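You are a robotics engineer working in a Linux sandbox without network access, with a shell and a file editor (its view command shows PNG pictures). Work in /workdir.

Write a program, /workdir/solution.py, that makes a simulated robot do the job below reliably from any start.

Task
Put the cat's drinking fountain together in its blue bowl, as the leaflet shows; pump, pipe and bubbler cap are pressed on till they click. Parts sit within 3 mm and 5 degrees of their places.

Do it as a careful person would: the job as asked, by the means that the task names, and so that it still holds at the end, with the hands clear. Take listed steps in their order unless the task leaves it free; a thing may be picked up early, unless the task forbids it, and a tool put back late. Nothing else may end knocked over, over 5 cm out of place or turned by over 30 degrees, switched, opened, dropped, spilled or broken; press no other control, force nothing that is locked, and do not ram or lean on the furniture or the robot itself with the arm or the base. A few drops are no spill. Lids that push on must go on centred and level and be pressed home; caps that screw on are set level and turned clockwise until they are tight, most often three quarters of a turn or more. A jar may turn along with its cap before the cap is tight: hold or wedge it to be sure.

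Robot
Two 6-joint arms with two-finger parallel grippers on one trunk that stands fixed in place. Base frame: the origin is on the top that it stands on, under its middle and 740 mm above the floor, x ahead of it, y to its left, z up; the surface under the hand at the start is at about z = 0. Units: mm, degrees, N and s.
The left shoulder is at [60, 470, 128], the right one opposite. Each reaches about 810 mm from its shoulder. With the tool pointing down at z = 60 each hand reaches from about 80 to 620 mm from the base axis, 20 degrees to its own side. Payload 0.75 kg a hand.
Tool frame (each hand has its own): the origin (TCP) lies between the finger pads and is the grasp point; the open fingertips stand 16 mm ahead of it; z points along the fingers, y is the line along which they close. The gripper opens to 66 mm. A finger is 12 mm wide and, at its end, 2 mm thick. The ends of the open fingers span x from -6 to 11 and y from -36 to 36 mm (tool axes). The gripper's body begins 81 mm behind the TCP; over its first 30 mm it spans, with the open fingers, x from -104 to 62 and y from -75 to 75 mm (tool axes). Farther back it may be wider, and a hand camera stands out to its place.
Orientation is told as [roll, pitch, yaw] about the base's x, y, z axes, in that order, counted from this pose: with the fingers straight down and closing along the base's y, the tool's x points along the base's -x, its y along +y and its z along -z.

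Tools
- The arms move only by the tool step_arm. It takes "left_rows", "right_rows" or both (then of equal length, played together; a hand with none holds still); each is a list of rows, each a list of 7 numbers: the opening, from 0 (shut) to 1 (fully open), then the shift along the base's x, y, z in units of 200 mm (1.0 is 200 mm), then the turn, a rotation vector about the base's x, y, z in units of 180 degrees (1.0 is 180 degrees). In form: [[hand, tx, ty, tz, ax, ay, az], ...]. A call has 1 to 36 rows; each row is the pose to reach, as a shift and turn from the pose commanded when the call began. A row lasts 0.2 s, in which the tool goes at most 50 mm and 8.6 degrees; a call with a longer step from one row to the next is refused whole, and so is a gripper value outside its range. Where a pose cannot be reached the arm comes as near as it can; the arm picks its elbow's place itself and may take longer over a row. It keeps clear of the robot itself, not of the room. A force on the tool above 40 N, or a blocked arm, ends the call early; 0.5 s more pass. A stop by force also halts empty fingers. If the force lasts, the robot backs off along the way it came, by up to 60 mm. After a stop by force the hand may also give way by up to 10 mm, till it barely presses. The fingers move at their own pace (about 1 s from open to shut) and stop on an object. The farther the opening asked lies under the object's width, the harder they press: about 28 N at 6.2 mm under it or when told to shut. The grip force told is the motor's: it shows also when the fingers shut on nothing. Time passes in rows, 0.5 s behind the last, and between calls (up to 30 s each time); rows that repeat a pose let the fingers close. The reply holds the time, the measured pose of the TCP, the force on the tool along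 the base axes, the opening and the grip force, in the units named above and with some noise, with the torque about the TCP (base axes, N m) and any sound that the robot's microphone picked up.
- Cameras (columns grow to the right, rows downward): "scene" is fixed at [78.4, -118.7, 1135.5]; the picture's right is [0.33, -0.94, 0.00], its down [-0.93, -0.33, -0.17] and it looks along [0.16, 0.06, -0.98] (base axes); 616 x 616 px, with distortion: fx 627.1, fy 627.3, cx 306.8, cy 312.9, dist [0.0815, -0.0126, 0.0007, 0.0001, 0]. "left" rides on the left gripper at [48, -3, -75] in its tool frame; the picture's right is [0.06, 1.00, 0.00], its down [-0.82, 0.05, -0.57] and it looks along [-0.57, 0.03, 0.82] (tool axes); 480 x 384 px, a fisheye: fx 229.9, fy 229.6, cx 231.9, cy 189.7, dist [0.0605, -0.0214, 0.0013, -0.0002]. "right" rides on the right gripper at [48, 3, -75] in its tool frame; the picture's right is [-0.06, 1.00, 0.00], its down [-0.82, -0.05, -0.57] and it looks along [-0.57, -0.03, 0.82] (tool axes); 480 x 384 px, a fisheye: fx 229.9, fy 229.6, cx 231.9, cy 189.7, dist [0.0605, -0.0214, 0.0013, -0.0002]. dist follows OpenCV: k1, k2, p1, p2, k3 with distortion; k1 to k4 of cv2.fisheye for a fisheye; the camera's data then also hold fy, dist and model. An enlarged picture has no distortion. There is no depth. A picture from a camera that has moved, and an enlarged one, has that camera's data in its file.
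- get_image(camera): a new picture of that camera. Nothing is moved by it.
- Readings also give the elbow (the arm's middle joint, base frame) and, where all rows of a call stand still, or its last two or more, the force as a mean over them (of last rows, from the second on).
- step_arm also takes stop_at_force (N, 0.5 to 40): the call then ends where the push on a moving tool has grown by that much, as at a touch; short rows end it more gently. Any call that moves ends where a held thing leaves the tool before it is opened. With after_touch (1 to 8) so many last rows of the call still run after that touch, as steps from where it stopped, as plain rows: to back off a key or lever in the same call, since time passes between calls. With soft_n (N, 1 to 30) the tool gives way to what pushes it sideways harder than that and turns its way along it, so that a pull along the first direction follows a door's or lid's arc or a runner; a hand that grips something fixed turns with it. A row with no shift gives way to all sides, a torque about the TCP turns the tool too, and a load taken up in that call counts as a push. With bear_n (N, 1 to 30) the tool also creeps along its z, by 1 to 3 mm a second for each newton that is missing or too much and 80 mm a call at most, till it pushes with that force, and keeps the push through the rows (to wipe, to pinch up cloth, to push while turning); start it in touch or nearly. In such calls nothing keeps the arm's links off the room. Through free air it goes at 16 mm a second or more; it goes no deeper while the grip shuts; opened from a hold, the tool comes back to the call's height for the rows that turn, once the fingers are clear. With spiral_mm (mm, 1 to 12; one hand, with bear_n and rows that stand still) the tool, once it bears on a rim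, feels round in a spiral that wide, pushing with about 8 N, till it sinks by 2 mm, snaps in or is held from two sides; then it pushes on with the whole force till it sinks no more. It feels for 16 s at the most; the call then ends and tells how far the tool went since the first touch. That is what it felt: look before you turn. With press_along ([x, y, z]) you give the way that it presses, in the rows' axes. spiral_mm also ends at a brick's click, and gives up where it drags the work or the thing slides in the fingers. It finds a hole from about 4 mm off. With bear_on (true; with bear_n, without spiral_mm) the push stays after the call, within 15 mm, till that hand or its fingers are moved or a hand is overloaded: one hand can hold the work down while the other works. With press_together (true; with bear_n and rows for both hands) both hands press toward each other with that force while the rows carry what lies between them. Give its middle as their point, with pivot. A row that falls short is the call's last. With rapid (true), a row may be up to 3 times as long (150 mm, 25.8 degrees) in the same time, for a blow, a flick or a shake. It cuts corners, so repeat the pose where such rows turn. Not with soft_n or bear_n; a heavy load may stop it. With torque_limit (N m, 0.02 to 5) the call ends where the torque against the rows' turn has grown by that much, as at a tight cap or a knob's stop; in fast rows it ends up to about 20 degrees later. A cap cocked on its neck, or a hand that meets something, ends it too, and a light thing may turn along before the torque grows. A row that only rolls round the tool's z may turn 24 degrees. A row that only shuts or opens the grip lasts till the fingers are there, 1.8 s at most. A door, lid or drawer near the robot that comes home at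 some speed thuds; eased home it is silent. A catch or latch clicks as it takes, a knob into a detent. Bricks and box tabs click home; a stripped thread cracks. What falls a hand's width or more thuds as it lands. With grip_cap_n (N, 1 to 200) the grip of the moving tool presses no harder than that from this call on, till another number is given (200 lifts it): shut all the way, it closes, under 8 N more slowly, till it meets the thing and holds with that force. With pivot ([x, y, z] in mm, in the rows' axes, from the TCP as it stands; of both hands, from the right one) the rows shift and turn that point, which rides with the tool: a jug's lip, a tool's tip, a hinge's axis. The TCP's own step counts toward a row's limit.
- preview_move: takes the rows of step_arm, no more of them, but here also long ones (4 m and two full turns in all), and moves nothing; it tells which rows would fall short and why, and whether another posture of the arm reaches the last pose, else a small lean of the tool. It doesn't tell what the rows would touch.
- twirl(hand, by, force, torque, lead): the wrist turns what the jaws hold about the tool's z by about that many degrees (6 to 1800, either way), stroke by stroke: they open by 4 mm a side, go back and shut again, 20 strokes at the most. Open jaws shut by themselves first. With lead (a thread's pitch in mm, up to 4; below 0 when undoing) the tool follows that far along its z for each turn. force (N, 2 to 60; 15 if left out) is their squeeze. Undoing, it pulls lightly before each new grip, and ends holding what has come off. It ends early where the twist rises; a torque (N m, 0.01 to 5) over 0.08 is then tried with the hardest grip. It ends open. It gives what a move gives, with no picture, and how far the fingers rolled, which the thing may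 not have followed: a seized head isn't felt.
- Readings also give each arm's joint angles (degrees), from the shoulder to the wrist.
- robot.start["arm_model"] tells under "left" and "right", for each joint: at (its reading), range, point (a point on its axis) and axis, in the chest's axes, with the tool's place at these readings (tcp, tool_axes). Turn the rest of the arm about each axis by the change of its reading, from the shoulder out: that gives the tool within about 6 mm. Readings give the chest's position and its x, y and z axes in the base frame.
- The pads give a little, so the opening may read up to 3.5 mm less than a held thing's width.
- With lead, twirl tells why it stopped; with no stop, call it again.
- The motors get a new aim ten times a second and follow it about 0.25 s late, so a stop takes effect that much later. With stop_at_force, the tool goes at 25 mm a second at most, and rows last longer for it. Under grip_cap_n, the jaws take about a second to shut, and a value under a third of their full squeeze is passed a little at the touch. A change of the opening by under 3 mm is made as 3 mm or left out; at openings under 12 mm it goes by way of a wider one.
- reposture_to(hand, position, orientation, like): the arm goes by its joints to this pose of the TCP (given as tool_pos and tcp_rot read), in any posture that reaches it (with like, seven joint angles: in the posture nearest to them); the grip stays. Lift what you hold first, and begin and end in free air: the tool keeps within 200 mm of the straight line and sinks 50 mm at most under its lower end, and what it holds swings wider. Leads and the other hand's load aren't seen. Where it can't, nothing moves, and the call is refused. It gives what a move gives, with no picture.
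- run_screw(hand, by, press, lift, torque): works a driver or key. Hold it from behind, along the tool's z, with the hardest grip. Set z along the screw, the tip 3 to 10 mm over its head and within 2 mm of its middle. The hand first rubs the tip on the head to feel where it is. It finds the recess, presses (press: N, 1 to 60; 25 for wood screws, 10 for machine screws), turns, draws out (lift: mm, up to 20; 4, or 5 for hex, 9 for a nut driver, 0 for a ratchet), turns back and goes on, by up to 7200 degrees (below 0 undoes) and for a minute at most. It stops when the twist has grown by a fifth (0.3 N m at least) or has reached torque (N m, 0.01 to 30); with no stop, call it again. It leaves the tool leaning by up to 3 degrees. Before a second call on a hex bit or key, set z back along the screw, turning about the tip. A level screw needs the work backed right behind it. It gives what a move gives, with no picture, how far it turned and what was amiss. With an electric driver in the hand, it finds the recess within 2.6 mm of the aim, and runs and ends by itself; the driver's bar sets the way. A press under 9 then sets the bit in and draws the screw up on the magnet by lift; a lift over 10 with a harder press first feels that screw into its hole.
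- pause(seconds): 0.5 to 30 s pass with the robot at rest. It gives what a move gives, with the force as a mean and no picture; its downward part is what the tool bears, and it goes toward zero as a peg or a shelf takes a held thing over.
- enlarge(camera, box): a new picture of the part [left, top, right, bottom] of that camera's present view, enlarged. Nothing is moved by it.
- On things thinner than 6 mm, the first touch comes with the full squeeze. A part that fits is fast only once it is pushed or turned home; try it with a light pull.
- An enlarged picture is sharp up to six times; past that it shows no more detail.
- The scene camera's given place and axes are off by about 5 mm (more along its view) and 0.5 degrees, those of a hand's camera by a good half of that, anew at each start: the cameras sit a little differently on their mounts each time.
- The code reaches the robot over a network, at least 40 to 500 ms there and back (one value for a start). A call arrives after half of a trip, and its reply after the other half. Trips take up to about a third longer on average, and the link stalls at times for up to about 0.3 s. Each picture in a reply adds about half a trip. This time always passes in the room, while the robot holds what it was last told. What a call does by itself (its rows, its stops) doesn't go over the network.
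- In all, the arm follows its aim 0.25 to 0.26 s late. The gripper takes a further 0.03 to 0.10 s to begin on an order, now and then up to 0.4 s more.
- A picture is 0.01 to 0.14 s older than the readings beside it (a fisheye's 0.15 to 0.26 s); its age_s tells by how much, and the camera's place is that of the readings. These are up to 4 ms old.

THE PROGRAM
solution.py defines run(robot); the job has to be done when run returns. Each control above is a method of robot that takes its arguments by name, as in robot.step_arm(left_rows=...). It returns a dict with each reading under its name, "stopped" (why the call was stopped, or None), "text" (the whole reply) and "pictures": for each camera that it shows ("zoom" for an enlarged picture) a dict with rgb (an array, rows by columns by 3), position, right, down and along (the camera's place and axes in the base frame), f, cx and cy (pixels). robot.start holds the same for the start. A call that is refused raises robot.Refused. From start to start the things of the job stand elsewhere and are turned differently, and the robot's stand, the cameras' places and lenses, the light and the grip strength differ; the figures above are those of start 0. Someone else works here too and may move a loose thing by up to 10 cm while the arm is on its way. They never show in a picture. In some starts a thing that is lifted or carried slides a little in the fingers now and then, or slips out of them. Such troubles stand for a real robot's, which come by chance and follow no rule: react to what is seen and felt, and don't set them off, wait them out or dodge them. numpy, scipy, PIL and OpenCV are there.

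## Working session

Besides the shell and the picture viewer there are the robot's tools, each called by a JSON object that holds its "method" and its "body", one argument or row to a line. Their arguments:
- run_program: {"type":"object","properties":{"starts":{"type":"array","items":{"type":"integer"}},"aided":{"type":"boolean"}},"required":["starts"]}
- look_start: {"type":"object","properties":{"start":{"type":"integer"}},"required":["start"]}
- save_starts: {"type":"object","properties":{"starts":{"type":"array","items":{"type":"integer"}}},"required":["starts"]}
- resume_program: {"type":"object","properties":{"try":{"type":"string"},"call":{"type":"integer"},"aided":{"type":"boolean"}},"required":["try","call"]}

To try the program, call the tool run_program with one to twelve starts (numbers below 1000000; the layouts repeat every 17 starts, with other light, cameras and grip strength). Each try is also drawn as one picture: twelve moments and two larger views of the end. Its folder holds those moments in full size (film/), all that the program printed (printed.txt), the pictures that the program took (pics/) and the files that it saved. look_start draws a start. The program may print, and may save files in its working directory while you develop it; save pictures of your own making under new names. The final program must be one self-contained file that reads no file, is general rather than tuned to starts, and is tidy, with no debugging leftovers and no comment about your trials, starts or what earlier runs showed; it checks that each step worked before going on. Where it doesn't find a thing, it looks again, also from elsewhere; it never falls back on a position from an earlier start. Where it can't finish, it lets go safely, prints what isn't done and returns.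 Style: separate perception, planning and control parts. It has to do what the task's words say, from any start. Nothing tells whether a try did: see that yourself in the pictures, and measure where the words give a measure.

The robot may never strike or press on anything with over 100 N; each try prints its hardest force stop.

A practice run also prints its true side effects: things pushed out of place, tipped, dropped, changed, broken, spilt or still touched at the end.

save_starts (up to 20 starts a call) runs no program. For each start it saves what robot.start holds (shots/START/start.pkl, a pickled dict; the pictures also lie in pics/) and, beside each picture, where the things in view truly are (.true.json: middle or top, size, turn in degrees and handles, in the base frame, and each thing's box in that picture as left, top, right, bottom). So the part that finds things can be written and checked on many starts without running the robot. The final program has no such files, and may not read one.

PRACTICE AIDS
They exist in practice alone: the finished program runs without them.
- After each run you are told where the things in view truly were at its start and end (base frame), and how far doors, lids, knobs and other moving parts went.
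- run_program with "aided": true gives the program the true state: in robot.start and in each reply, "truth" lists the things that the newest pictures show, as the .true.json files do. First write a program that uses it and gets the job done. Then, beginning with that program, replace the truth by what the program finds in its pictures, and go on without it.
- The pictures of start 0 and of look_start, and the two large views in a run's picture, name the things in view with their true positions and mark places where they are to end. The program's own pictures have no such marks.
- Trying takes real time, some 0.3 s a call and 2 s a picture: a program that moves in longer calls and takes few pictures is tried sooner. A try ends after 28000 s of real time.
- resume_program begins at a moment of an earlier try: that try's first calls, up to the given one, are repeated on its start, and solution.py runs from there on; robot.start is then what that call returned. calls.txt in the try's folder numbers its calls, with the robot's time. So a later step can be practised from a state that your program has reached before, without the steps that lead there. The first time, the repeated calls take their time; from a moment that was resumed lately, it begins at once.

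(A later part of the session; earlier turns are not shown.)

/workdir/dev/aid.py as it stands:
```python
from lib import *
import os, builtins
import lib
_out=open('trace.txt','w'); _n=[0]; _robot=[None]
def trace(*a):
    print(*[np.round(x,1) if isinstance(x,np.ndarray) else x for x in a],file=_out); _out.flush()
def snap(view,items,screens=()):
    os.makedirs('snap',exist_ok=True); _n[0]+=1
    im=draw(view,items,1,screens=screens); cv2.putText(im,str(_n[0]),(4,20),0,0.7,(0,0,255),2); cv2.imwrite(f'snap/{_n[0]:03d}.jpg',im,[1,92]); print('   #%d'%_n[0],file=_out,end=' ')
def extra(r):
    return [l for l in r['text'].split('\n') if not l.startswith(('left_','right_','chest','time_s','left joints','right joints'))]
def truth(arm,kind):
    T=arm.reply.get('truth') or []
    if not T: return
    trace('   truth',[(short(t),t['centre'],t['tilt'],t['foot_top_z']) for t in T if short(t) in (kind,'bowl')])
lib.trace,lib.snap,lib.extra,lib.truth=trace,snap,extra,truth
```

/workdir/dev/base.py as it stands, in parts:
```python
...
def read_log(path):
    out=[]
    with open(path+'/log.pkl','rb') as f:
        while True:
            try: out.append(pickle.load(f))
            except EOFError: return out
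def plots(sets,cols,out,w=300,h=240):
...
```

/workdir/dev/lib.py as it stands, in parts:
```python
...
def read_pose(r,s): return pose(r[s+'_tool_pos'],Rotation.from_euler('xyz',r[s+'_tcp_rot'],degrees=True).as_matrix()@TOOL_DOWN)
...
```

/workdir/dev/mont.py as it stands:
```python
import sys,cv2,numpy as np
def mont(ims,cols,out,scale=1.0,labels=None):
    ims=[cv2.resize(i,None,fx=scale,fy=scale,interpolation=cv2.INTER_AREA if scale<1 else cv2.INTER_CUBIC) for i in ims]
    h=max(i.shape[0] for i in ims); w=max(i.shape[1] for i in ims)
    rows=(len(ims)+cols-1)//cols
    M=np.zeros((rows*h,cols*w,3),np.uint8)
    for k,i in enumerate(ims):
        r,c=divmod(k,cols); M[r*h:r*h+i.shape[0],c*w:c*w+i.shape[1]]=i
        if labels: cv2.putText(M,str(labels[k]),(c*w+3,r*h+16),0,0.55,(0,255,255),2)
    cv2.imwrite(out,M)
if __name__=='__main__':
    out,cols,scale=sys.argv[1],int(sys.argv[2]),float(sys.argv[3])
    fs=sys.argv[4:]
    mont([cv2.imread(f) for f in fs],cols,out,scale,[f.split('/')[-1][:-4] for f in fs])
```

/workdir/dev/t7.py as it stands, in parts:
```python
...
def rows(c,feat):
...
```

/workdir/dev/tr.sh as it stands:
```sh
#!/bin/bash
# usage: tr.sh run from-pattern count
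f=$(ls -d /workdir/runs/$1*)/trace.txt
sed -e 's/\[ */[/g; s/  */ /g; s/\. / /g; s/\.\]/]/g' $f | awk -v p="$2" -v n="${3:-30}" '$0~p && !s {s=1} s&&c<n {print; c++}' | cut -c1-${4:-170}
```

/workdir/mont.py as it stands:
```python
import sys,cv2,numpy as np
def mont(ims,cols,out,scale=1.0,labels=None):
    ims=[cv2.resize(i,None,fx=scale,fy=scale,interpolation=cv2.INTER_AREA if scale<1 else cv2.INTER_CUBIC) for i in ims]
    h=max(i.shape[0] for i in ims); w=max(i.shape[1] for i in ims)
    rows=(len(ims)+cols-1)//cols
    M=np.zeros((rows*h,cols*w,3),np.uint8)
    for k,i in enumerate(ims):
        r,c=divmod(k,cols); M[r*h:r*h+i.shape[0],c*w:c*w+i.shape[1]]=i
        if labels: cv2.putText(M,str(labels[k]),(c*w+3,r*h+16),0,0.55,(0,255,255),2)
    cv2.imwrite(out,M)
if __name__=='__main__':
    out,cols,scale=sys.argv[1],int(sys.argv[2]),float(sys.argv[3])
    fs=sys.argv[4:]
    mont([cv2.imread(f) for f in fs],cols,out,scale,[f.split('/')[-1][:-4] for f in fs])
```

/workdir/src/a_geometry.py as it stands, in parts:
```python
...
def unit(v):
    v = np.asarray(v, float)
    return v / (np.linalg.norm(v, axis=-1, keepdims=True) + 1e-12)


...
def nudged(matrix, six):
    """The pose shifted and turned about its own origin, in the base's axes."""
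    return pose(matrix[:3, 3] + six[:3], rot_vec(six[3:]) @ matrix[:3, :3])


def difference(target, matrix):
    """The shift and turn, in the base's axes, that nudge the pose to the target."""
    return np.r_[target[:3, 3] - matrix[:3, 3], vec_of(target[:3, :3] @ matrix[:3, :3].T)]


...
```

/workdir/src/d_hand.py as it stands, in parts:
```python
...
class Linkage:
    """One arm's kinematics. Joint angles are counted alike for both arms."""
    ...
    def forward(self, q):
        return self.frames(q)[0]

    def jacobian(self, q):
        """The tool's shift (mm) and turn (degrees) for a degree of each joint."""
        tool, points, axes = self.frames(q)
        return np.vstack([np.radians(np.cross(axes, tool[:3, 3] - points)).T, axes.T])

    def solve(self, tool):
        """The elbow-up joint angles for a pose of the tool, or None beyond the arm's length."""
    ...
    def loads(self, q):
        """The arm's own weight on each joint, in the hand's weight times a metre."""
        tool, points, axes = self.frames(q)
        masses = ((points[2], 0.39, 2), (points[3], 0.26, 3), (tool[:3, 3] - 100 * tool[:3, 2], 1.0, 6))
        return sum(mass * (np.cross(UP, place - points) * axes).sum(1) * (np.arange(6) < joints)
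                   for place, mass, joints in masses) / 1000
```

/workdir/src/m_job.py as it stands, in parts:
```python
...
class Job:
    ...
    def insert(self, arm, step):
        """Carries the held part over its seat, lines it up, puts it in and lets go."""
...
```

{"method": "run_program", "body": {
  "starts": [35,36,37,39,40,41,42,43],
  "aided": true
}}

```text
start 35: the program ran to its end; ended at 113 s after 80 calls; force stops 0; side effects: none; picture: runs/012_start35/film.png
truly, at the start (base frame, mm): fountain bowl middle [300.0, 40.0, 40.0], turned -93.0 degrees; foam sleeve middle [320.0, 181.0, 13.0], turned -88.0 degrees; filter tray middle [235.0, 433.0, 12.0], turned 2.0 degrees; filter pod middle [141.0, -203.0, 9.0], turned 109.0 degrees; filter pod middle [151.0, -1.0, 9.0], turned 177.0 degrees; filter pod middle [452.0, -130.0, 9.0], turned 114.0 degrees; drinking dish middle [332.0, -289.0, 10.0], turned -93.0 degrees; seal ring middle [444.0, 87.0, 5.0], turned 54.0 degrees; spill cup middle [482.0, -378.0, 10.0], turned 9.0 degrees; water pump middle [219.0, 257.0, 24.0], turned -1.0 degrees; riser pipe middle [322.0, -79.0, 11.0], turned 175.0 degrees; bubbler cap middle [463.0, -257.0, 12.0], turned 73.0 degrees; leaflet middle [617.0, 4.0, 133.0], turned -97.0 degrees
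truly, at the end (base frame, mm): fountain bowl middle [300.0, 40.0, 40.0], turned -93.0 degrees; foam sleeve middle [300.0, 40.0, 27.0], turned -74.0 degrees; filter tray middle [235.0, 433.0, 12.0], turned 2.0 degrees; filter pod middle [141.0, -203.0, 9.0], turned 109.0 degrees; filter pod middle [151.0, -1.0, 9.0], turned 177.0 degrees; filter pod middle [452.0, -130.0, 9.0], turned 114.0 degrees; drinking dish middle [332.0, -289.0, 10.0], turned -93.0 degrees; seal ring middle [444.0, 87.0, 5.0], turned 54.0 degrees; spill cup middle [482.0, -378.0, 10.0], turned 9.0 degrees; water pump middle [300.0, 40.0, 32.0], turned -1.0 degrees; riser pipe middle [322.0, -79.0, 11.0], turned 175.0 degrees; bubbler cap middle [463.0, -257.0, 12.0], turned 73.0 degrees; leaflet middle [617.0, 4.0, 133.0], turned -97.0 degrees
^
  File "/workdir/src/m_job.py", line 245, in fit
    self.insert(holder or self.fetch(step, spot), step)
                          ~~~~~~~~~~^^^^^^^^^^^^
  File "/workdir/src/m_job.py", line 65, in fetch
    detour = plan_detour(self.world, things[0], targets, step.rise)
  File "/workdir/src/h_plan.py", line 254, in plan_detour
    for place in islice(resting_places(world, thing), 25):
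                 ~~~~~~^^^^^^^^^^^^^^^^^^^^^^^^^^^^^^^^^^
  File "/workdir/src/h_plan.py", line 248, in resting_places
    if space.clearance(thing.model.corners(place) + UP, 0.0, skim=True) > 28:
       ~~~~~~~~~~~~~~~^^^^^^^^^^^^^^^^^^^^^^^^^^^^^^^^^^^^^^^^^^^^^^^^^
  File "/workdir/src/h_plan.py", line 81, in clearance
    least = min(least, (shape.distance(local[near]) - room[near]).min())
                                                      ~~~~^^^^^^
TypeError: 'float' object is not subscriptable

start 36: the program ran to its end; ended at 513 s after 408 calls; force stops 0; side effects: none; picture: runs/012_start36/film.png
truly, at the start (base frame, mm): fountain bowl middle [369.0, 63.0, 40.0], turned -90.0 degrees; foam sleeve middle [99.0, -3.0, 13.0], turned 35.0 degrees; filter tray middle [350.0, 409.0, 12.0], turned 14.0 degrees; filter pod middle [158.0, -190.0, 9.0], turned 89.0 degrees; filter pod middle [235.0, 72.0, 9.0], turned 49.0 degrees; filter pod middle [459.0, -72.0, 9.0], turned 154.0 degrees; drinking dish middle [290.0, -381.0, 10.0], turned 159.0 degrees; seal ring middle [363.0, -72.0, 5.0], turned -180.0 degrees; spill cup middle [322.0, -175.0, 10.0], turned -167.0 degrees; water pump middle [193.0, -124.0, 24.0], turned -71.0 degrees; riser pipe middle [522.0, 288.0, 11.0], turned 48.0 degrees; bubbler cap middle [471.0, -360.0, 12.0], turned 138.0 degrees; leaflet middle [623.0, -2.0, 133.0], turned -87.0 degrees
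truly, at the end (base frame, mm): fountain bowl middle [369.0, 63.0, 40.0], turned -90.0 degrees; filter tray middle [369.0, 62.0, 62.0], turned -15.0 degrees; filter pod middle [337.0, 95.0, 62.0], turned 3.0 degrees; filter pod middle [415.0, 75.0, 62.0], turned 125.0 degrees; drinking dish middle [369.0, 62.0, 85.0], turned 96.0 degrees; seal ring middle [352.0, -74.0, 5.0], turned 179.0 degrees; spill cup middle [322.0, -175.0, 10.0], turned -167.0 degrees; riser pipe middle [369.0, 63.0, 87.0], turned -150.0 degrees; bubbler cap middle [471.0, -360.0, 12.0], turned 138.0 degrees
Looking again: the ring left the fingers.
Looking again: the ring left the fingers.
Looking again: the ring left the fingers.
Looking again: the ring left the fingers.
Looking again: the ring left the fingers.
Looking again: the ring left the fingers.
Looking again: the ring left the fingers.
Looking again: the ring left the fingers.
Stopping: the ring did not go in. Not done: ring, cup, cap.

start 37: the program ran to its end; ended at 530 s after 342 calls; force stops 0; side effects: none; picture: runs/012_start37/film.png
truly, at the start (base frame, mm): fountain bowl middle [309.0, 61.0, 40.0], turned -86.0 degrees; foam sleeve middle [408.0, 255.0, 13.0], turned 136.0 degrees; filter tray middle [311.0, 397.0, 12.0], turned -179.0 degrees; filter pod middle [297.0, 212.0, 9.0], turned -92.0 degrees; filter pod middle [295.0, -87.0, 9.0], turned 151.0 degrees; filter pod middle [387.0, -99.0, 9.0], turned 180.0 degrees; drinking dish middle [275.0, -265.0, 10.0], turned -80.0 degrees; seal ring middle [106.0, 16.0, 5.0], turned 10.0 degrees; spill cup middle [558.0, -161.0, 10.0], turned 104.0 degrees; water pump middle [186.0, 211.0, 24.0], turned 178.0 degrees; riser pipe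 middle [451.0, 89.0, 11.0], turned 87.0 degrees; bubbler cap middle [444.0, -242.0, 12.0], turned -163.0 degrees; leaflet middle [604.0, 174.0, 133.0], turned -95.0 degrees
truly, at the end (base frame, mm): fountain bowl middle [309.0, 61.0, 40.0], turned -86.0 degrees; foam sleeve middle [309.0, 61.0, 27.0], turned 105.0 degrees; filter tray middle [310.0, 61.0, 62.0], turned 119.0 degrees; filter pod middle [269.0, 85.0, 62.0], turned -80.0 degrees; filter pod middle [351.0, 85.0, 62.0], turned 72.0 degrees; drinking dish middle [310.0, 61.0, 85.0], turned -7.0 degrees; seal ring middle [310.0, 61.0, 100.0], turned 53.0 degrees; spill cup middle [309.0, 62.0, 115.0], turned 133.0 degrees; water pump middle [309.0, 61.0, 32.0], turned 176.0 degrees; riser pipe middle [309.0, 61.0, 87.0], turned 28.0 degrees; bubbler cap middle [309.0, 61.0, 134.0], turned -119.0 degrees
The fountain is put together.

start 39: the program ran to its end; ended at 626 s after 373 calls; force stops 0; side effects: none; picture: runs/012_start39/film.png
truly, at the start (base frame, mm): fountain bowl middle [315.0, 6.0, 40.0], turned -76.0 degrees; foam sleeve middle [414.0, 317.0, 13.0], turned -133.0 degrees; filter tray middle [244.0, 382.0, 12.0], turned 55.0 degrees; filter pod middle [112.0, -115.0, 9.0], turned 82.0 degrees; filter pod middle [163.0, 92.0, 9.0], turned -80.0 degrees; filter pod middle [218.0, 175.0, 9.0], turned 14.0 degrees; drinking dish middle [298.0, -399.0, 10.0], turned -90.0 degrees; seal ring middle [303.0, 167.0, 5.0], turned -44.0 degrees; spill cup middle [418.0, -200.0, 10.0], turned -28.0 degrees; water pump middle [162.0, -32.0, 24.0], turned 69.0 degrees; riser pipe middle [524.0, 334.0, 11.0], turned 90.0 degrees; bubbler cap middle [475.0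, -336.0, 12.0], turned -126.0 degrees
truly, at the end (base frame, mm): fountain bowl middle [315.0, 6.0, 40.0], turned -76.0 degrees; drinking dish middle [315.0, 5.0, 85.0], turned -62.0 degrees; seal ring middle [316.0, 5.0, 100.0], turned -55.0 degrees; spill cup middle [315.0, 5.0, 115.0], turned -5.0 degrees; riser pipe middle [315.0, 6.0, 87.0], turned -163.0 degrees; bubbler cap middle [315.0, 6.0, 134.0], turned -80.0 degrees
Looking again: the pump left the fingers.
Looking again: the tray left the fingers.
Looking again: the ring left the fingers.
Looking again: the cup is not where it was.
The fountain is put together.

start 40: the program ran to its end; ended at 586 s after 357 calls; force stops 1, the hardest at 44 N; side effects: none; picture: runs/012_start40/film.png
truly, at the start (base frame, mm): fountain bowl middle [344.0, 57.0, 40.0], turned -79.0 degrees; foam sleeve middle [284.0, 214.0, 13.0], turned -7.0 degrees; filter tray middle [233.0, 459.0, 12.0], turned -32.0 degrees; filter pod middle [182.0, 5.0, 9.0], turned 145.0 degrees; filter pod middle [149.0, -120.0, 9.0], turned 163.0 degrees; filter pod middle [397.0, -99.0, 9.0], turned -67.0 degrees; drinking dish middle [257.0, -345.0, 10.0], turned 138.0 degrees; seal ring middle [490.0, 354.0, 5.0], turned 27.0 degrees; spill cup middle [495.0, -263.0, 10.0], turned 30.0 degrees; water pump middle [95.0, 134.0, 24.0], turned -60.0 degrees; riser pipe middle [406.0, 368.0, 11.0], turned -110.0 degrees; bubbler cap middle [586.0, -241.0, 12.0], turned -73.0 degrees; leaflet middle [622.0, 20.0, 133.0], turned -88.0 degrees
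truly, at the end (base frame, mm): fountain bowl middle [344.0, 56.0, 40.0], turned -79.0 degrees; foam sleeve middle [344.0, 56.0, 27.0], turned -18.0 degrees; filter tray middle [350.0, 47.0, 134.0], turned -108.0 degrees; filter pod middle [182.0, 5.0, 9.0], turned 145.0 degrees; filter pod middle [149.0, -120.0, 9.0], turned 163.0 degrees; filter pod middle [397.0, -99.0, 9.0], turned -67.0 degrees; drinking dish middle [257.0, -345.0, 10.0], turned 138.0 degrees; seal ring middle [490.0, 354.0, 5.0], turned 27.0 degrees; spill cup middle [495.0, -263.0, 10.0], turned 30.0 degrees; water pump middle [344.0, 56.0, 32.0], turned -28.0 degrees; riser pipe middle [344.0, 56.0, 87.0], turned -146.0 degrees; bubbler cap middle [586.0, -241.0, 12.0], turned -73.0 degrees
Looking again: the sleeve left the fingers.
Looking again: the bowl is not where it was.
Looking again: the bowl is not where it was.
Looking again: the bowl is not where it was.
Looking again: the bowl is not where it was.
Looking again: the bowl is not where it was.
Looking again: the bowl is not where it was.
Looking again: the bowl is not where it was.
Looking again: the bowl is not where it was.
Stopping: the tray did not go in. Not done: tray, pod, pod, pod, dish, ring, cup, cap.

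start 41: the program ran to its end; ended at 545 s after 393 calls; force stops 0; side effects: none; picture: runs/012_start41/film.png
truly, at the start (base frame, mm): fountain bowl middle [305.0, 80.0, 40.0], turned -90.0 degrees; foam sleeve middle [147.0, 22.0, 13.0], turned -97.0 degrees; filter tray middle [347.0, 346.0, 12.0], turned -73.0 degrees; filter pod middle [380.0, -52.0, 9.0], turned -129.0 degrees; filter pod middle [183.0, -110.0, 9.0], turned 112.0 degrees; filter pod middle [485.0, -156.0, 9.0], turned 60.0 degrees; drinking dish middle [199.0, -285.0, 10.0], turned 29.0 degrees; seal ring middle [68.0, 269.0, 5.0], turned -150.0 degrees; spill cup middle [415.0, -294.0, 10.0], turned -27.0 degrees; water pump middle [580.0, 401.0, 24.0], turned -16.0 degrees; riser pipe middle [440.0, 99.0, 11.0], turned 93.0 degrees; bubbler cap middle [614.0, -168.0, 12.0], turned 116.0 degrees; leaflet middle [613.0, 112.0, 133.0], turned -84.0 degrees
truly, at the end (base frame, mm): fountain bowl middle [305.0, 80.0, 40.0], turned -90.0 degrees; drinking dish middle [306.0, 82.0, 85.0], turned 87.0 degrees; seal ring middle [306.0, 82.0, 100.0], turned -126.0 degrees; spill cup middle [306.0, 83.0, 115.0], turned -15.0 degrees; riser pipe middle [306.0, 82.0, 89.0], turned 24.0 degrees; bubbler cap middle [306.0, 83.0, 135.0], turned 143.0 degrees
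Looking again: the tray is not where it was.
Looking again: the ring left the fingers.
Looking again: the ring left the fingers.
Looking again: the ring is not home.
The fountain is put together.

start 42: the program ran to its end; ended at 587 s after 376 calls; force stops 0; side effects: none; picture: runs/012_start42/film.png
truly, at the start (base frame, mm): fountain bowl middle [337.0, -41.0, 40.0], turned -87.0 degrees; foam sleeve middle [322.0, 129.0, 13.0], turned -128.0 degrees; filter tray middle [299.0, 363.0, 12.0], turned -16.0 degrees; filter pod middle [182.0, -79.0, 9.0], turned 100.0 degrees; filter pod middle [164.0, -12.0, 9.0], turned 102.0 degrees; filter pod middle [275.0, -183.0, 9.0], turned 128.0 degrees; drinking dish middle [245.0, -364.0, 10.0], turned 122.0 degrees; seal ring middle [377.0, 224.0, 5.0], turned -21.0 degrees; spill cup middle [446.0, -188.0, 10.0], turned 22.0 degrees; water pump middle [219.0, 155.0, 24.0], turned 35.0 degrees; riser pipe middle [588.0, 251.0, 11.0], turned 84.0 degrees; bubbler cap middle [422.0, -392.0, 12.0], turned -34.0 degrees; leaflet middle [614.0, -40.0, 133.0], turned -92.0 degrees
truly, at the end (base frame, mm): fountain bowl middle [337.0, -42.0, 40.0], turned -87.0 degrees; foam sleeve middle [337.0, -42.0, 27.0], turned -143.0 degrees; filter tray middle [338.0, -41.0, 62.0], turned -16.0 degrees; drinking dish middle [338.0, -41.0, 85.0], turned 152.0 degrees; seal ring middle [338.0, -41.0, 100.0], turned -14.0 degrees; spill cup middle [338.0, -41.0, 115.0], turned 52.0 degrees; water pump middle [337.0, -42.0, 32.0], turned 36.0 degrees; riser pipe middle [337.0, -42.0, 87.0], turned 170.0 degrees; bubbler cap middle [337.0, -42.0, 134.0], turned 13.0 degrees
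Looking again: the pipe is not home.
The fountain is put together.

start 43: the program ran to its end; ended at 491 s after 347 calls; force stops 0; side effects: none; picture: runs/012_start43/film.png
truly, at the start (base frame, mm): fountain bowl middle [305.0, 30.0, 40.0], turned -90.0 degrees; foam sleeve middle [100.0, 93.0, 13.0], turned -30.0 degrees; filter tray middle [172.0, 287.0, 12.0], turned -1.0 degrees; filter pod middle [87.0, -70.0, 9.0], turned 108.0 degrees; filter pod middle [160.0, -21.0, 9.0], turned 125.0 degrees; filter pod middle [303.0, 164.0, 9.0], turned -119.0 degrees; drinking dish middle [310.0, -187.0, 10.0], turned 88.0 degrees; seal ring middle [422.0, 183.0, 5.0], turned 85.0 degrees; spill cup middle [564.0, -243.0, 10.0], turned 49.0 degrees; water pump middle [381.0, 291.0, 24.0], turned 151.0 degrees; riser pipe middle [475.0, 391.0, 11.0], turned -30.0 degrees; bubbler cap middle [529.0, -346.0, 12.0], turned -114.0 degrees; leaflet middle [597.0, 64.0, 133.0], turned -100.0 degrees
truly, at the end (base frame, mm): fountain bowl middle [305.0, 30.0, 40.0], turned -90.0 degrees; filter tray middle [306.0, 30.0, 62.0], turned -2.0 degrees; filter pod middle [266.0, 54.0, 62.0], turned -105.0 degrees; drinking dish middle [305.0, 29.0, 85.0], turned 71.0 degrees; seal ring middle [306.0, 30.0, 100.0], turned 71.0 degrees; spill cup middle [305.0, 31.0, 115.0], turned 91.0 degrees; water pump middle [305.0, 30.0, 32.0], turned 119.0 degrees; riser pipe middle [305.0, 30.0, 87.0], turned 31.0 degrees; bubbler cap middle [305.0, 30.0, 134.0], turned -67.0 degrees
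The fountain is put together.
```

```bash
cd /workdir; dev/tr.sh 012_start36 "== ring" 14; echo; dev/tr.sh 012_start40 "== tray" 400 | grep -v "fit \(pod\|cap\|ring\|dish\|cup\|sleeve\|pump\)\|travel" | head -32;  echo; dev/tr.sh 012_start41 "== pump" 900 | grep "==\|!!\|MISHAP\|borne\|FOUND\|inspect\|aligned\|entered\|truth" | head -24;  echo; dev/tr.sh 012_start42 "== pipe" 900 | grep "==\|!!\|MISHAP\|borne\|FOUND\|inspect\|aligned\|entered\|truth\|home" | head -24
```

```text
===== ring right 24 3.7 357.0
travel left 2 [0.5 2.2 0.8 -0.1 -0.6 0.5]
travel right 2 [3.4 1.7 -0.1 -0.2 0.1 -0.4]
 #138 fit ring 0.54 645 [-0.9 1.3 0.4 0.2 -0.1 0 ] [367.5 -72.6 0.5]
at 14 [-0.6 -0.8 0.8 0.3 -0.4 -0.2]
 #139 fit ring 0.51 725 [-0.5 0 -0.3 0.2 0 0 ] [367.1 -72.8 -0.2]
at 0 [-0.3 -0.4 -0.7 1.1 -0.8 -1 ]
gap 30.9 0.2
 #140 load ring 0.05 0.05 639 [0.8 0.5 0.6 -0.8 -0 -0 ] 30.9
MISHAP ('the ring left the fingers', array([366.4 , -75.91, 76.8 ]))
travel right 2 [-0.5 -0.8 0.6 -0.1 -0.2 -0.2]
 #141 fit cup 0.80 134 [1.1 -0.8 -0.2 0 0.1 0 ] [328 -176.6 -0.3]
 #142 fit cap 0.77 41 [1.3 -1.3 -2.2 -0.1 0.2 0 ] [477.9 -363.7 -2.2]
 #143 fit ring 0.58 318 [-1.2 1.6 1.8 0.2 -0.3 -0 ] [366.5 -72 1.8]

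===== tray left 6 0.1 170.4
 #97 fit tray 0.62 1313 [0.4 2 -0.2 -0.2 0.1 -0.1] [232.2 461.6 -0.3]
at 14 [-0.1 -0 -0.2 -0.2 0.2 -0.9]
 #98 fit tray 0.60 1168 [0.3 -0.4 0.1 -0.1 0.1 -0 ] [232.2 461.1 -0 ]
at 0 [0.1 0.2 0 -0.3 -2.4 0.4]
gap 29.0 29.3
 #99 load tray 0.24 0.28 1106 [2.6 0.9 -0.8 -0.6 -1.5 -0.9] 29.0
 #100 load tray 0.23 0.22 1080 [1.6 -0.4 -0.5 1.6 1.7 -3.1] 29.0
 #101 fit bowl 0.61 756 [1.2 2.2 2.3 -0.1 0.2 -0 ] [346.2 61.5 2.4]
 #102 fit tray 0.14 1123 [-1.6 1.8 1.7 -0.3 -0 0.2] [345.1 60.2 165.1]
 #103 load tray 0.21 0.23 1085 [-0.2 1.4 0.4 1.5 0 -2.1] 29.0
 #104 fit bowl 0.60 669 [-0.1 -0.3 0.4 -0.2 0.1 0 ] [345.5 59.3 0.5]
 #105 fit tray 0.15 1172 [-2.4 3.4 2.3 -0.2 0.1 -0.2] [343.7 62.5 141.9]
aligned [0.2 -0.4 -0.3 -0.8 -0.8 -0.6]
 truth [('bowl', [344.0, 56.0, 40.0], 0, [0.0, 80.0]), ('tray', [346.0, 55.0, 148.0], 20, [100.0, 197.0])]
entered [-0.2 0.1 -11.8 -0.8 -0.8 1 ] [-4.9, 7.4, 10.2] 29.0
 #106 load tray 0.22 0.24 1072 [-0.7 -1.3 0.4 -0.6 -1.6 -2.1] 29.0
 #107 fit bowl 0.60 670 [0.1 -0.4 0.4 -0.1 0.1 0 ] [345.8 59 0.6]
 #108 fit tray 0.16 1173 [-1.4 2.3 1.1 -0.1 -0.8 1.7] [345.5 59.7 141.6]
aligned [-0.4 0.4 -0.3 -0.5 -0.4 1.7]
 truth [('bowl', [344.0, 56.0, 40.0], 0, [0.0, 80.0]), ('tray', [347.0, 54.0, 149.0], 19, [102.0, 195.0])]
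entered [0.3 -0.1 -11.6 -0.9 -0.8 1.3] [-3.2, 5.1, 9.1] 29.0
 #109 load tray 0.22 0.24 1067 [-1.2 -0.8 1 -0.3 -1 -2.5] 29.0
 #110 fit bowl 0.61 666 [0 -0.4 0.3 -0.1 0.1 0 ] [346 58.8 0.5]
 #111 fit tray 0.16 1172 [-1.3 1.9 1.1 -0 -0.7 1.9] [344.7 60.7 140.3]
aligned [-0.7 0.6 -0.4 -0.5 -0.5 0 ]
 truth [('bowl', [344.0, 56.0, 40.0], 0, [0.0, 80.0]), ('tray', [347.0, 54.0, 149.0], 19, [102.0, 195.0])]
entered [-0.4 0.2 -11.9 -0.7 -0.7 0.2] [-2.8, 3.5, 11.7] 29.0
 !! left stopped in row 5 (left hand): it sank and bears again, or is held from two sides; the commanded pose is now the measured one None 29.0
 !! left stopped in row 7 (left hand): the force on the tool passed its limit at 44 N (the readings are from after the stop); the commanded pose is now the measured one N
home [-7.9 15.7 -60.3 4.9 3 0.3] [0.5, 0.2, 1.8] 28.6
 #112 fit bowl 0.26 1678 [-1.2 -0.4 -0.2 0.3 0.1 -0.6] [344.9 58.5 -0.1]

===== pump left -6 0.3 36.6
aligned [-0.3 0.1 -0.4 -2.6 -1.4 -3.9]
 truth [('bowl', [305.0, 80.0, 40.0], 0, [0.0, 80.0]), ('pump', [306.0, 78.0, 41.0], 3, [16.0, 67.0])]
entered [-0.6 1.4 -3.2 -2.5 -1.4 -3.9] [-3.3, 4.9, 2.1] 42.8
borne 16 False [-2.7, 6.2, 18.2]
borne 24 False [-5.6, 8.0, 25.4]
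borne 30 False [-7.8, 13.2, 31.6]
borne 30 False [-8.1, 12.6, 29.7]
 !! left None snap 42.8
 #65 inspect ['0.70', '0.70', '0.70'] 193 [-0.2 0.2 0.8 -0.2 -0.1 0 ]
 truth [('bowl', [305.0, 80.0, 40.0], 0, [0.0, 80.0]), ('pump', [305.0, 80.0, 32.0], 0, [8.0, 56.0])]
===== sleeve left 0 0.0 90.1
 !! left stopped in row 2 (left hand): the held thing left the tool; the commanded pose is now the measured one None 55.3
aligned [-0.3 -0.2 -0.1 0.6 0.2 1.7]
 truth [('bowl', [305.0, 80.0, 40.0], 0, [0.0, 80.0]), ('sleeve', [305.0, 81.0, 61.0], 1, [47.0, 74.0])]
entered [-0.5 0.6 -1.1 0.2 -0.1 0.3] [0.8, -1.2, 1.9] 56.4
 #74 inspect ['0.85', '0.85', '0.42'] 151 [0.2 0.5 0.6 -0.2 -0.1 -0 ]
 truth [('bowl', [305.0, 80.0, 40.0], 0, [0.0, 80.0]), ('sleeve', [306.0, 80.0, 27.0], 0, [14.0, 40.0])]
===== pipe left -63 1.1 121.6
aligned [0.1 0.4 -1 1.2 -0.5 4.4]
 truth [('bowl', [305.0, 80.0, 40.0], 0, [0.0, 80.0]), ('pipe', [305.0, 80.0, 105.0], 1, [60.0, 150.0])]
entered [-0.5 0.3 -1.3 0.4 -1.2 4 ] [-0.6, 1.7, 1.5] 16.8
borne 16 False [-0.2, 5.1, 17.1]
 !! left None snap 17.2

===== pipe left -63 1.2 113.5
aligned [-0.1 0.1 -1.5 -1.3 -1.4 0.7]
 truth [('bowl', [337.0, -42.0, 40.0], 0, [0.0, 80.0]), ('pipe', [338.0, -43.0, 106.0], 2, [60.0, 152.0])]
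entered [-0.9 1.1 -6.6 -0.6 -1.2 0 ] [-1.9, 2.1, 3.8] 16.7
borne 16 False [-3.2, 3.5, 12.2]
borne 24 False [-6.1, 8.9, 21.6]
borne 30 False [-4.0, 10.7, 24.2]
borne 30 False [-8.2, 17.3, 30.5]
home [-10.6 1.4 15.4 -0.3 0.4 -0.4] [0.5, -0.5, 6.4] 16.0
 #81 inspect ['0.77', '0.79', '0.66'] 156 [-0.1 0.5 2.3 -0.2 -0.2 0 ]
 truth [('bowl', [337.0, -42.0, 40.0], 0, [0.0, 80.0]), ('pipe', [337.0, -42.0, 88.0], 0, [43.0, 133.0])]
MISHAP ('the pipe is not home', None)
===== pipe right 6 0.4 176.1
aligned [-0.8 -2 0.1 0.3 -0.2 0.9]
 truth [('bowl', [337.0, -42.0, 40.0], 0, [0.0, 80.0]), ('pipe', [339.0, -40.0, 104.0], 0, [59.0, 149.0])]
entered [0.2 -0.1 -1.8 1.4 -0.7 -1.3] [0.1, -1.8, 0.6] 16.7
 !! right None snap 16.7
borne 16 True [0.9, -0.5, 17.2]
home [-0.5 -0.5 -0.5 1.1 -0.3 -1.6] [-3.0, -5.8, 4.4] 16.7
 #90 inspect ['0.84', '0.84', '0.60'] 160 [-0.2 -0.4 1.4 0.2 -0.2 -0 ]
 truth [('bowl', [337.0, -42.0, 40.0], 0, [0.0, 80.0]), ('pipe', [337.0, -42.0, 87.0], 0, [42.0, 132.0])]
===== tray left 18 2.0 220.2
aligned [0.1 -0.1 0.9 -1.6 -0.4 1.1]
 truth [('bowl', [337.0, -42.0, 40.0], 0, [0.0, 80.0]), ('tray', [338.0, -42.0, 147.0], 2, [132.0, 162.0])]
```

```bash
cd /workdir; dev/tr.sh 012_start41 "== pipe" 900 | grep "==\|!!\|MISHAP\|borne\|home\|inspect\|aligned\|entered\|truth\|gap" | cut -c1-140| sed -n '8,200p' | awk '/== pod/{skip=1} /== dish/{skip=0} !skip' | head -70; cd dev; python - <<'E'
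import cv2,glob
from mont import mont
ims=[cv2.resize(cv2.imread(f),(380,380),interpolation=cv2.INTER_AREA) for f in ['../runs/012_start40/snap/099.jpg','../runs/012_start40/snap/102.jpg','../runs/012_start36/snap/139.jpg','../runs/012_start36/snap/140.jpg']]
mont(ims,4,'../tmp/a.png')
E
```

```text
borne 24 True [-1.4, 6.5, 22.2]
home [1.5 1.6 -0.2 1 -2.5 3.9] [-1.9, 2.7, 3.4] 16.8
 #83 inspect ['0.79', '0.80', '0.72'] 161 [-0.3 0.4 1.6 -0.2 -0.2 -0 ]
 truth [('bowl', [305.0, 79.0, 40.0], 0, [0.0, 80.0]), ('pipe', [305.0, 79.0, 87.0], 0, [42.0, 132.0])]
===== tray left 0 0.0 159.6
MISHAP ('the tray is not where it was', array([339.09, 346.3 , -0.04]))
===== tray left 0 0.0 171.5
gap 28.9 32.7
aligned [-0.4 -0.4 0.6 -0.7 -0.5 0.5]
 truth [('bowl', [305.0, 79.0, 40.0], 0, [0.0, 80.0]), ('tray', [307.0, 80.0, 147.0], 1, [133.0, 161.0])]
entered [0.4 -0.6 2.3 -2.4 -1.4 -2.6] [-1.4, 3.3, -1.0] 28.9
home [-0.5 0.7 -0.3 -0.3 -0.2 -0.4] [-0.1, 1.0, 3.4] 28.9
 #104 inspect ['0.64', '0.63', '0.15'] 1201 [-0.1 0.1 0.4 -0.2 -0 -0 ]
 truth [('bowl', [305.0, 79.0, 40.0], 0, [0.0, 80.0]), ('tray', [306.0, 79.0, 62.0], 0, [50.0, 74.0])]
===== dish right 24 2.8 315.0
gap 31.3 32.4
aligned [0 -0.3 1.3 1.1 -0.1 -2.6]
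 truth [('bowl', [305.0, 79.0, 40.0], 0, [0.0, 80.0]), ('dish', [306.0, 81.0, 144.0], 1, [132.0, 156.0])]
entered [0.3 0.1 -2.1 1.9 -0.6 -2.1] [0.1, -1.2, 2.3] 31.3
home [1.1 -0.5 -0.6 1 -0.6 -0.6] [-1.6, -2.3, 3.5] 31.3
 #142 inspect ['0.80', '0.80', '0.16'] 585 [-0 0.1 -0.2 0 -0.1 0 ]
 truth [('bowl', [305.0, 80.0, 40.0], 0, [0.0, 80.0]), ('dish', [306.0, 80.0, 85.0], 0, [75.0, 95.0])]
===== ring left 0 0.6 353.6
gap 29.6 3.7
MISHAP ('the ring left the fingers', array([61.22, 268.33, 72.8 ]))
===== ring left 0 0.6 377.9
gap 29.6 2.8
MISHAP ('the ring left the fingers', array([61.18, 269.2 , 73.17]))
===== ring left 0 0.6 398.3
gap 30.9 1.0
aligned [0.4 -0.4 0.7 -0.7 -0.4 0.7]
 truth [('bowl', [305.0, 80.0, 40.0], 0, [0.0, 80.0]), ('ring', [304.0, 81.0, 142.0], 3, [136.0, 148.0])]
entered [0.1 -0.3 0.1 -1.7 -0.9 -0.6] [-0.1, -0.1, 1.7] 31.5
home [-0.2 -0.1 -25.5 0.1 0.2 -0.2] [4.6, -7.3, 5.2] 31.8
 #159 inspect ['0.31', '0.43', '0.68'] 192 [0.5 -1.9 28.1 -14.7 -8.3 0.7]
 truth [('bowl', [305.0, 80.0, 40.0], 0, [0.0, 80.0]), ('ring', [305.0, 80.0, 128.0], 17, [117.0, 139.0])]
MISHAP ('the ring is not home', None)
===== ring left 0 0.6 432.2
gap 31.6 4.3
aligned [-0 0.2 0.5 -0.8 -0 -0.1]
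 truth [('bowl', [305.0, 80.0, 40.0], 0, [0.0, 80.0]), ('ring', [305.0, 81.0, 140.0], 2, [135.0, 146.0])]
entered [-0.2 0.9 1.9 -2 -0.8 -0.6] [-1.4, 2.2, 0.4] 31.6
home [0.1 0.7 -20.8 -0.2 0.3 -0.1] [4.8, -8.3, 1.0] 31.6
 #168 inspect ['0.59', '0.17', '0.28'] 124 [-0.2 -0.6 1 0.3 0.1 -0 ]
 truth [('bowl', [305.0, 80.0, 40.0], 0, [0.0, 80.0]), ('ring', [306.0, 79.0, 100.0], 0, [95.0, 105.0])]
===== cup right 24 2.8 455.6
gap 56.8 32.8
aligned [0.1 0 0.3 1.6 -0.7 -0.7]
 truth [('bowl', [305.0, 80.0, 40.0], 0, [0.0, 80.0]), ('cup', [306.0, 81.0, 145.0], 2, [134.0, 156.0])]
entered [-0.3 -0.7 -5.4 2 -0.8 -0.8] [-2.5, -5.5, 2.1] 56.8
aligned [1 0.1 0.5 1.7 -0.8 -1.1]
 truth [('bowl', [305.0, 80.0, 40.0], 0, [0.0, 80.0]), ('cup', [305.0, 80.0, 145.0], 2, [134.0, 156.0])]
entered [-0.6 -0.1 -0.9 1 -0.1 -0.5] [4.3, 8.2, 2.1] 56.8
home [-0.9 -0.4 0 -0.9 0.4 0.6] [2.7, 5.4, 3.5] 56.8
 #179 inspect ['0.78', '0.78', '0.18'] 292 [0.5 -0.3 -0.2 -0.2 -0.1 0 ]
 truth [('bowl', [305.0, 80.0, 40.0], 0, [0.0, 80.0]), ('cup', [306.0, 80.0, 115.0], 0, [105.0, 125.0])]
===== cap right 30 4.0 499.5
gap 30.8 33.3
aligned [-0.1 0.1 1.3 0.1 -0 0.7]
 truth [('bowl', [305.0, 80.0, 40.0], 0, [0.0, 80.0]), ('cap', [306.0, 81.0, 146.0], 1, [134.0, 157.0])]
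entered [-0.4 -0.2 -4.8 0.5 -0.2 1.1] [-1.3, -4.0, 3.4] 30.8
 !! right None snap, pop 30.8
borne 16 True [-0.3, -0.1, 14.7]
home [-1.3 -1.7 -1.8 -0.2 -0.1 1.5] [-1.2, -3.9, 5.0] 30.8
 #188 inspect ['0.93', '0.93', '0.93'] 105 [-0.4 0.3 2.4 -0.5 -0 0 ]
 truth [('bowl', [305.0, 80.0, 40.0], 0, [0.0, 80.0]), ('cap', [306.0, 83.0, 135.0], 1, [123.0, 147.0])]
```

View /workdir/tmp/a.png

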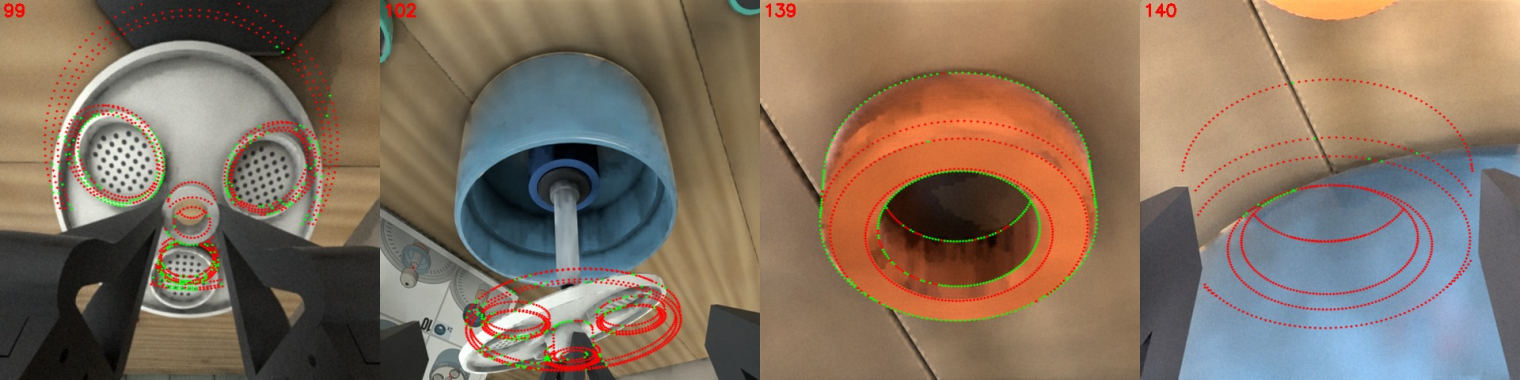

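```bash
cd /workdir/dev; cat > t18.py <<'E'
from lib import *
import glob
X=[[] for _ in range(6)]
for run in sorted(glob.glob('../runs/012_*')):
    L=read_log(run); S=L[0][2]
    links={s:Linkage(S['arm_model'][s],np.array(S['chest position'])) for s in SIDES}
    prev={}; out=[]; lasto={}
    for n,k,r in L[1:]:
        if n!='step_arm': continue
        s='left' if 'left_rows' in k else 'right'; rows=np.array(k[s+'_rows']); lk=links[s]
        o=rows[-1][0]*66
        if abs(o-30.8)<.05 or abs(o-56.8)<.05:
            out.append(('| %s%.1f: '%(s[0],o) if lasto.get(s)!=o else '')+'%.1f/%.1f'%(r[s+'_finger_gap'],r[s+'_gripper_force']))
        lasto[s]=o
        T=read_pose(r,s); q=lk.solve(T)
        J=lk.jacobian(q); w=np.r_[np.array(r[s+'_ft_force'])/1000*57.3,np.array(r[s+'_wrist_torque'])]
        tau=J.T@w
        if s in prev and not r['stopped'] and 'bear_n' not in k:
            q0,tau0=prev[s]; d=rows[-1][1:]*[200,200,200,180,180,180]
            if np.abs(d[:3]).max()<45 and np.abs(d[3:]).max()<6:
                qa=q0-Arm.SAG*lk.loads(q0); qb=lk.solve(nudged(lk.forward(qa),d))
                e=(qb-qa)-(q-q0)+Arm.SAG*(lk.loads(q)-lk.loads(q0))
                for i in range(6): X[i].append((e[i],tau[i]-tau0[i],run[-2:]))
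        prev[s]=(q,tau)
    print(run[-2:],' '.join(out)[:420])
sets=[]
for i in range(6):
    a=np.array(X[i],float); ok=np.abs(a[:,0])<6; a=a[ok]; print(i,len(a),'Nm/deg %.3f'%((a[:,0]@a[:,1])/(a[:,0]@a[:,0])),'r %.2f'%np.corrcoef(a[:,0],a[:,1])[0,1],[round(float((b[:,0]@b[:,1])/(b[:,0]@b[:,0])),2) for b in (a[a[:,2]==u] for u in np.unique(a[:,2]))]); sets.append((str(i),a[:,0],a[:,1]))
plots(sets,3,'../tmp/a.png')
E
OMP_NUM_THREADS=1 python t18.py
```

```text
35 | l56.8: 57.1/0.7 57.1/0.0 57.1/0.4 57.1/0.1 57.1/0.2 57.1/0.2 57.1/0.3 57.1/0.3 57.1/0.0
36 | l56.8: 56.7/0.7 56.7/1.0 56.9/1.0 56.7/0.9 56.9/0.9 56.7/0.2 56.9/0.5 56.7/0.1 56.7/0.4 56.9/1.0 | r30.8: 30.9/0.2 30.9/0.1 | r30.8: 30.9/0.2 30.9/0.1 | r30.8: 30.9/0.6 30.9/0.0 | r30.8: 30.9/0.8 30.9/0.0 | r30.8: 30.9/0.1 30.9/0.1 | r30.8: 30.9/0.0 30.9/0.0 | r30.8: 30.9/0.0 30.9/0.1 | r30.8: 30.9/0.0 30.9/0.1
37 | l56.8: 57.2/0.0 57.2/0.0 57.2/1.0 57.2/0.3 57.2/0.4 57.2/0.5 57.2/0.6 57.2/0.7 57.2/0.9 57.2/0.4 | l30.8: 29.6/1.8 29.4/2.3 29.4/2.5 29.4/2.5 29.4/2.6 29.4/2.6 29.4/2.8 29.4/2.4 29.4/2.2 29.4/2.4 29.4/2.5 29.4/2.4 29.4/2.0 30.4/4.9
39 | l56.8: 57.1/0.8 57.1/0.7 57.1/0.7 57.1/0.1 57.1/0.8 57.1/0.3 57.1/0.2 57.1/0.5 57.1/0.1 57.1/0.4 | l30.8: 29.5/3.2 29.5/2.3 | l30.8: 30.9/1.5 30.9/1.4 30.9/1.0 30.9/0.7 30.9/1.5 30.9/1.5 30.9/1.1 31.0/1.7 31.6/4.3
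40 | l56.8: 57.1/0.9 56.9/0.1 | l56.8: 57.1/1.0 57.1/0.8 57.1/1.0 57.1/0.5 57.1/0.3 57.1/0.5 57.1/1.0 57.1/0.2 57.1/0.9 57.1/0.3 57.1/0.2 57.1/1.0
41 | l56.8: 55.3/1.3 55.3/0.7 55.3/0.8 55.3/0.5 55.3/1.1 55.3/0.9 55.3/0.0 55.3/0.3 55.3/0.6 55.3/0.9 55.3/0.1 56.4/4.9 58.0/8.0 | l30.8: 29.6/3.7 29.6/3.2 | l30.8: 29.6/2.8 29.6/2.6 | l30.8: 30.9/1.0 30.9/1.0 30.9/0.9 30.9/0.9 30.9/1.6 30.9/1.2 30.9/0.9 31.5/2.8 31.8/4.4 | l30.8: 31.6/4.3 31.6/4.7 31.6/4.1 31.6/4.3 31.6/4.4 31.6/4.2 31.6/4.2 31.6/5.3
42 | l56.8: 56.8/1.1 56.8/0.2 56.8/0.3 56.8/0.1 56.8/0.5 56.8/0.6 56.8/0.8 56.8/0.9 56.8/0.5 56.8/1.0 56.8/0.3 56.8/0.6 56.8/0.4 | l30.8: 31.3/0.0 30.6/0.7 30.6/1.0 30.6/0.8 30.6/0.5 30.6/0.8 30.6/1.3 30.6/0.8 30.6/0.9 30.6/0.7 30.6/0.6 30.6/1.0 30.6/0.8 30.9/1.6 30.9/1.4
43 | l56.8: 56.8/0.4 57.0/0.3 56.8/0.6 57.0/0.7 57.0/0.2 56.8/0.5 56.8/1.0 57.0/0.5 57.0/1.2 57.0/0.6 56.8/0.3 57.0/0.1 56.8/0.5 56.8/0.3 | l30.8: 31.2/0.7 31.2/0.5 31.2/0.4 31.2/0.1 31.2/0.7 30.2/30.0 30.2/29.8
0 1158 Nm/deg -0.254 r -0.07 [-0.11, -0.25, -0.54, -0.26, 0.04, -0.32, -0.03, -0.48]
1 1158 Nm/deg -0.465 r -0.32 [-0.37, -0.65, -0.37, -0.31, -0.88, -0.36, -0.24, -0.57]
2 1158 Nm/deg -2.152 r -0.57 [-2.07, -1.25, -2.11, -2.78, -2.33, -2.34, -2.31, -2.19]
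3 1158 Nm/deg -0.152 r -0.19 [-0.15, -0.06, -0.21, -0.16, -0.46, -0.05, -0.2, -0.14]
4 1158 Nm/deg 0.122 r 0.03 [-0.46, -0.17, 0.7, 0.99, -0.82, 0.49, -0.35, -0.07]
5 1158 Nm/deg -0.106 r -0.67 [-0.12, -0.1, -0.12, -0.09, -0.09, -0.07, -0.13, -0.12]
```

View /workdir/tmp/a.png

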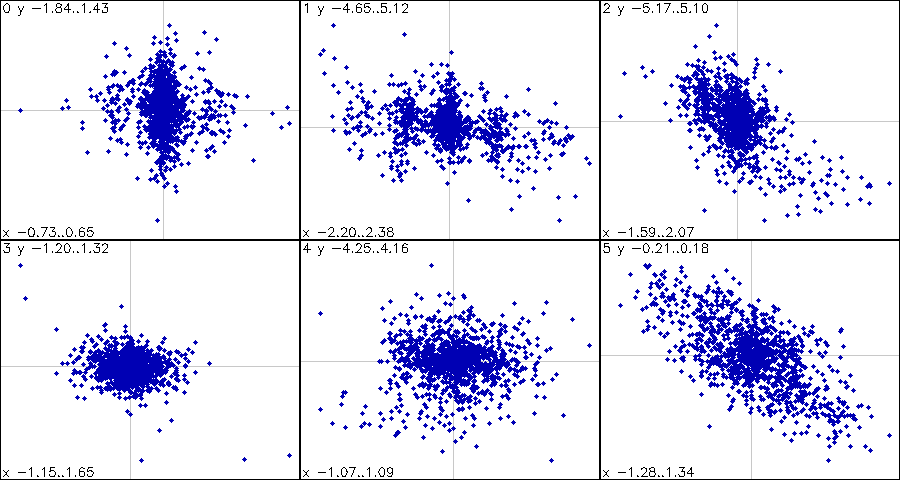

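```bash
cd /workdir; grep -n "bear_n" runs/012_start41/calls.txt | cut -c1-110 | sed -n '1,2p;18,30p'; cp solution.py dev/sol_dev.py; cat > solution.py <<'E'
import sys; sys.path.insert(0,'/workdir/dev')
from aid import *
def run(robot):
    S=robot.start; s='left' if S['left_finger_gap']<60 else 'right'
    lk=Linkage(S['arm_model'][s],np.array(S['chest position'])) if 'arm_model' in S else None
    T0=read_pose(S,s); out=unit((T0[:3,3]-[60,470 if s=='left' else -470,0])*[1,1,0]); side=np.cross(UP,out); B=np.array([out,side,UP])
    R=Log(robot)
    def go(name,d=(0,0,0),n=3,**k):
        d=B.T@np.array(d,float)
        rows=[[0,*(d*min(1,(i+1)/3)/200),0,0,0] for i in range(n)]
        try: r=R.step_arm(**{s+'_rows':rows},**k)
        except robot.Refused as e: print(name,'REFUSED',e); return
        e=difference(read_pose(r,s),T0)
        print(name,np.round(B@e[:3],1),np.round(B@e[3:],1),'F',np.round(B@r[s+'_ft_force'],1),np.round(B@r[s+'_wrist_torque'],2),r.get('heard') or '',r['stopped'] or '')
    go('rest')
    go('soft bear16',n=10,bear_n=16,press_along=[0,0,-1],soft_n=1)
    go('soft bear24',n=10,bear_n=24,press_along=[0,0,-1],soft_n=1)
    go('soft bear2',n=10,bear_n=2,press_along=[0,0,-1],soft_n=1)
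    for k in range(3): go('down6',(0,0,-6),5)
    for k in range(3): go('in3',(-3,0,0),5)
    for k in range(3): go('out3',(3,0,0),5)
    for k in range(3): go('up6',(0,0,6),5)
E
```

```text
(no output)
```

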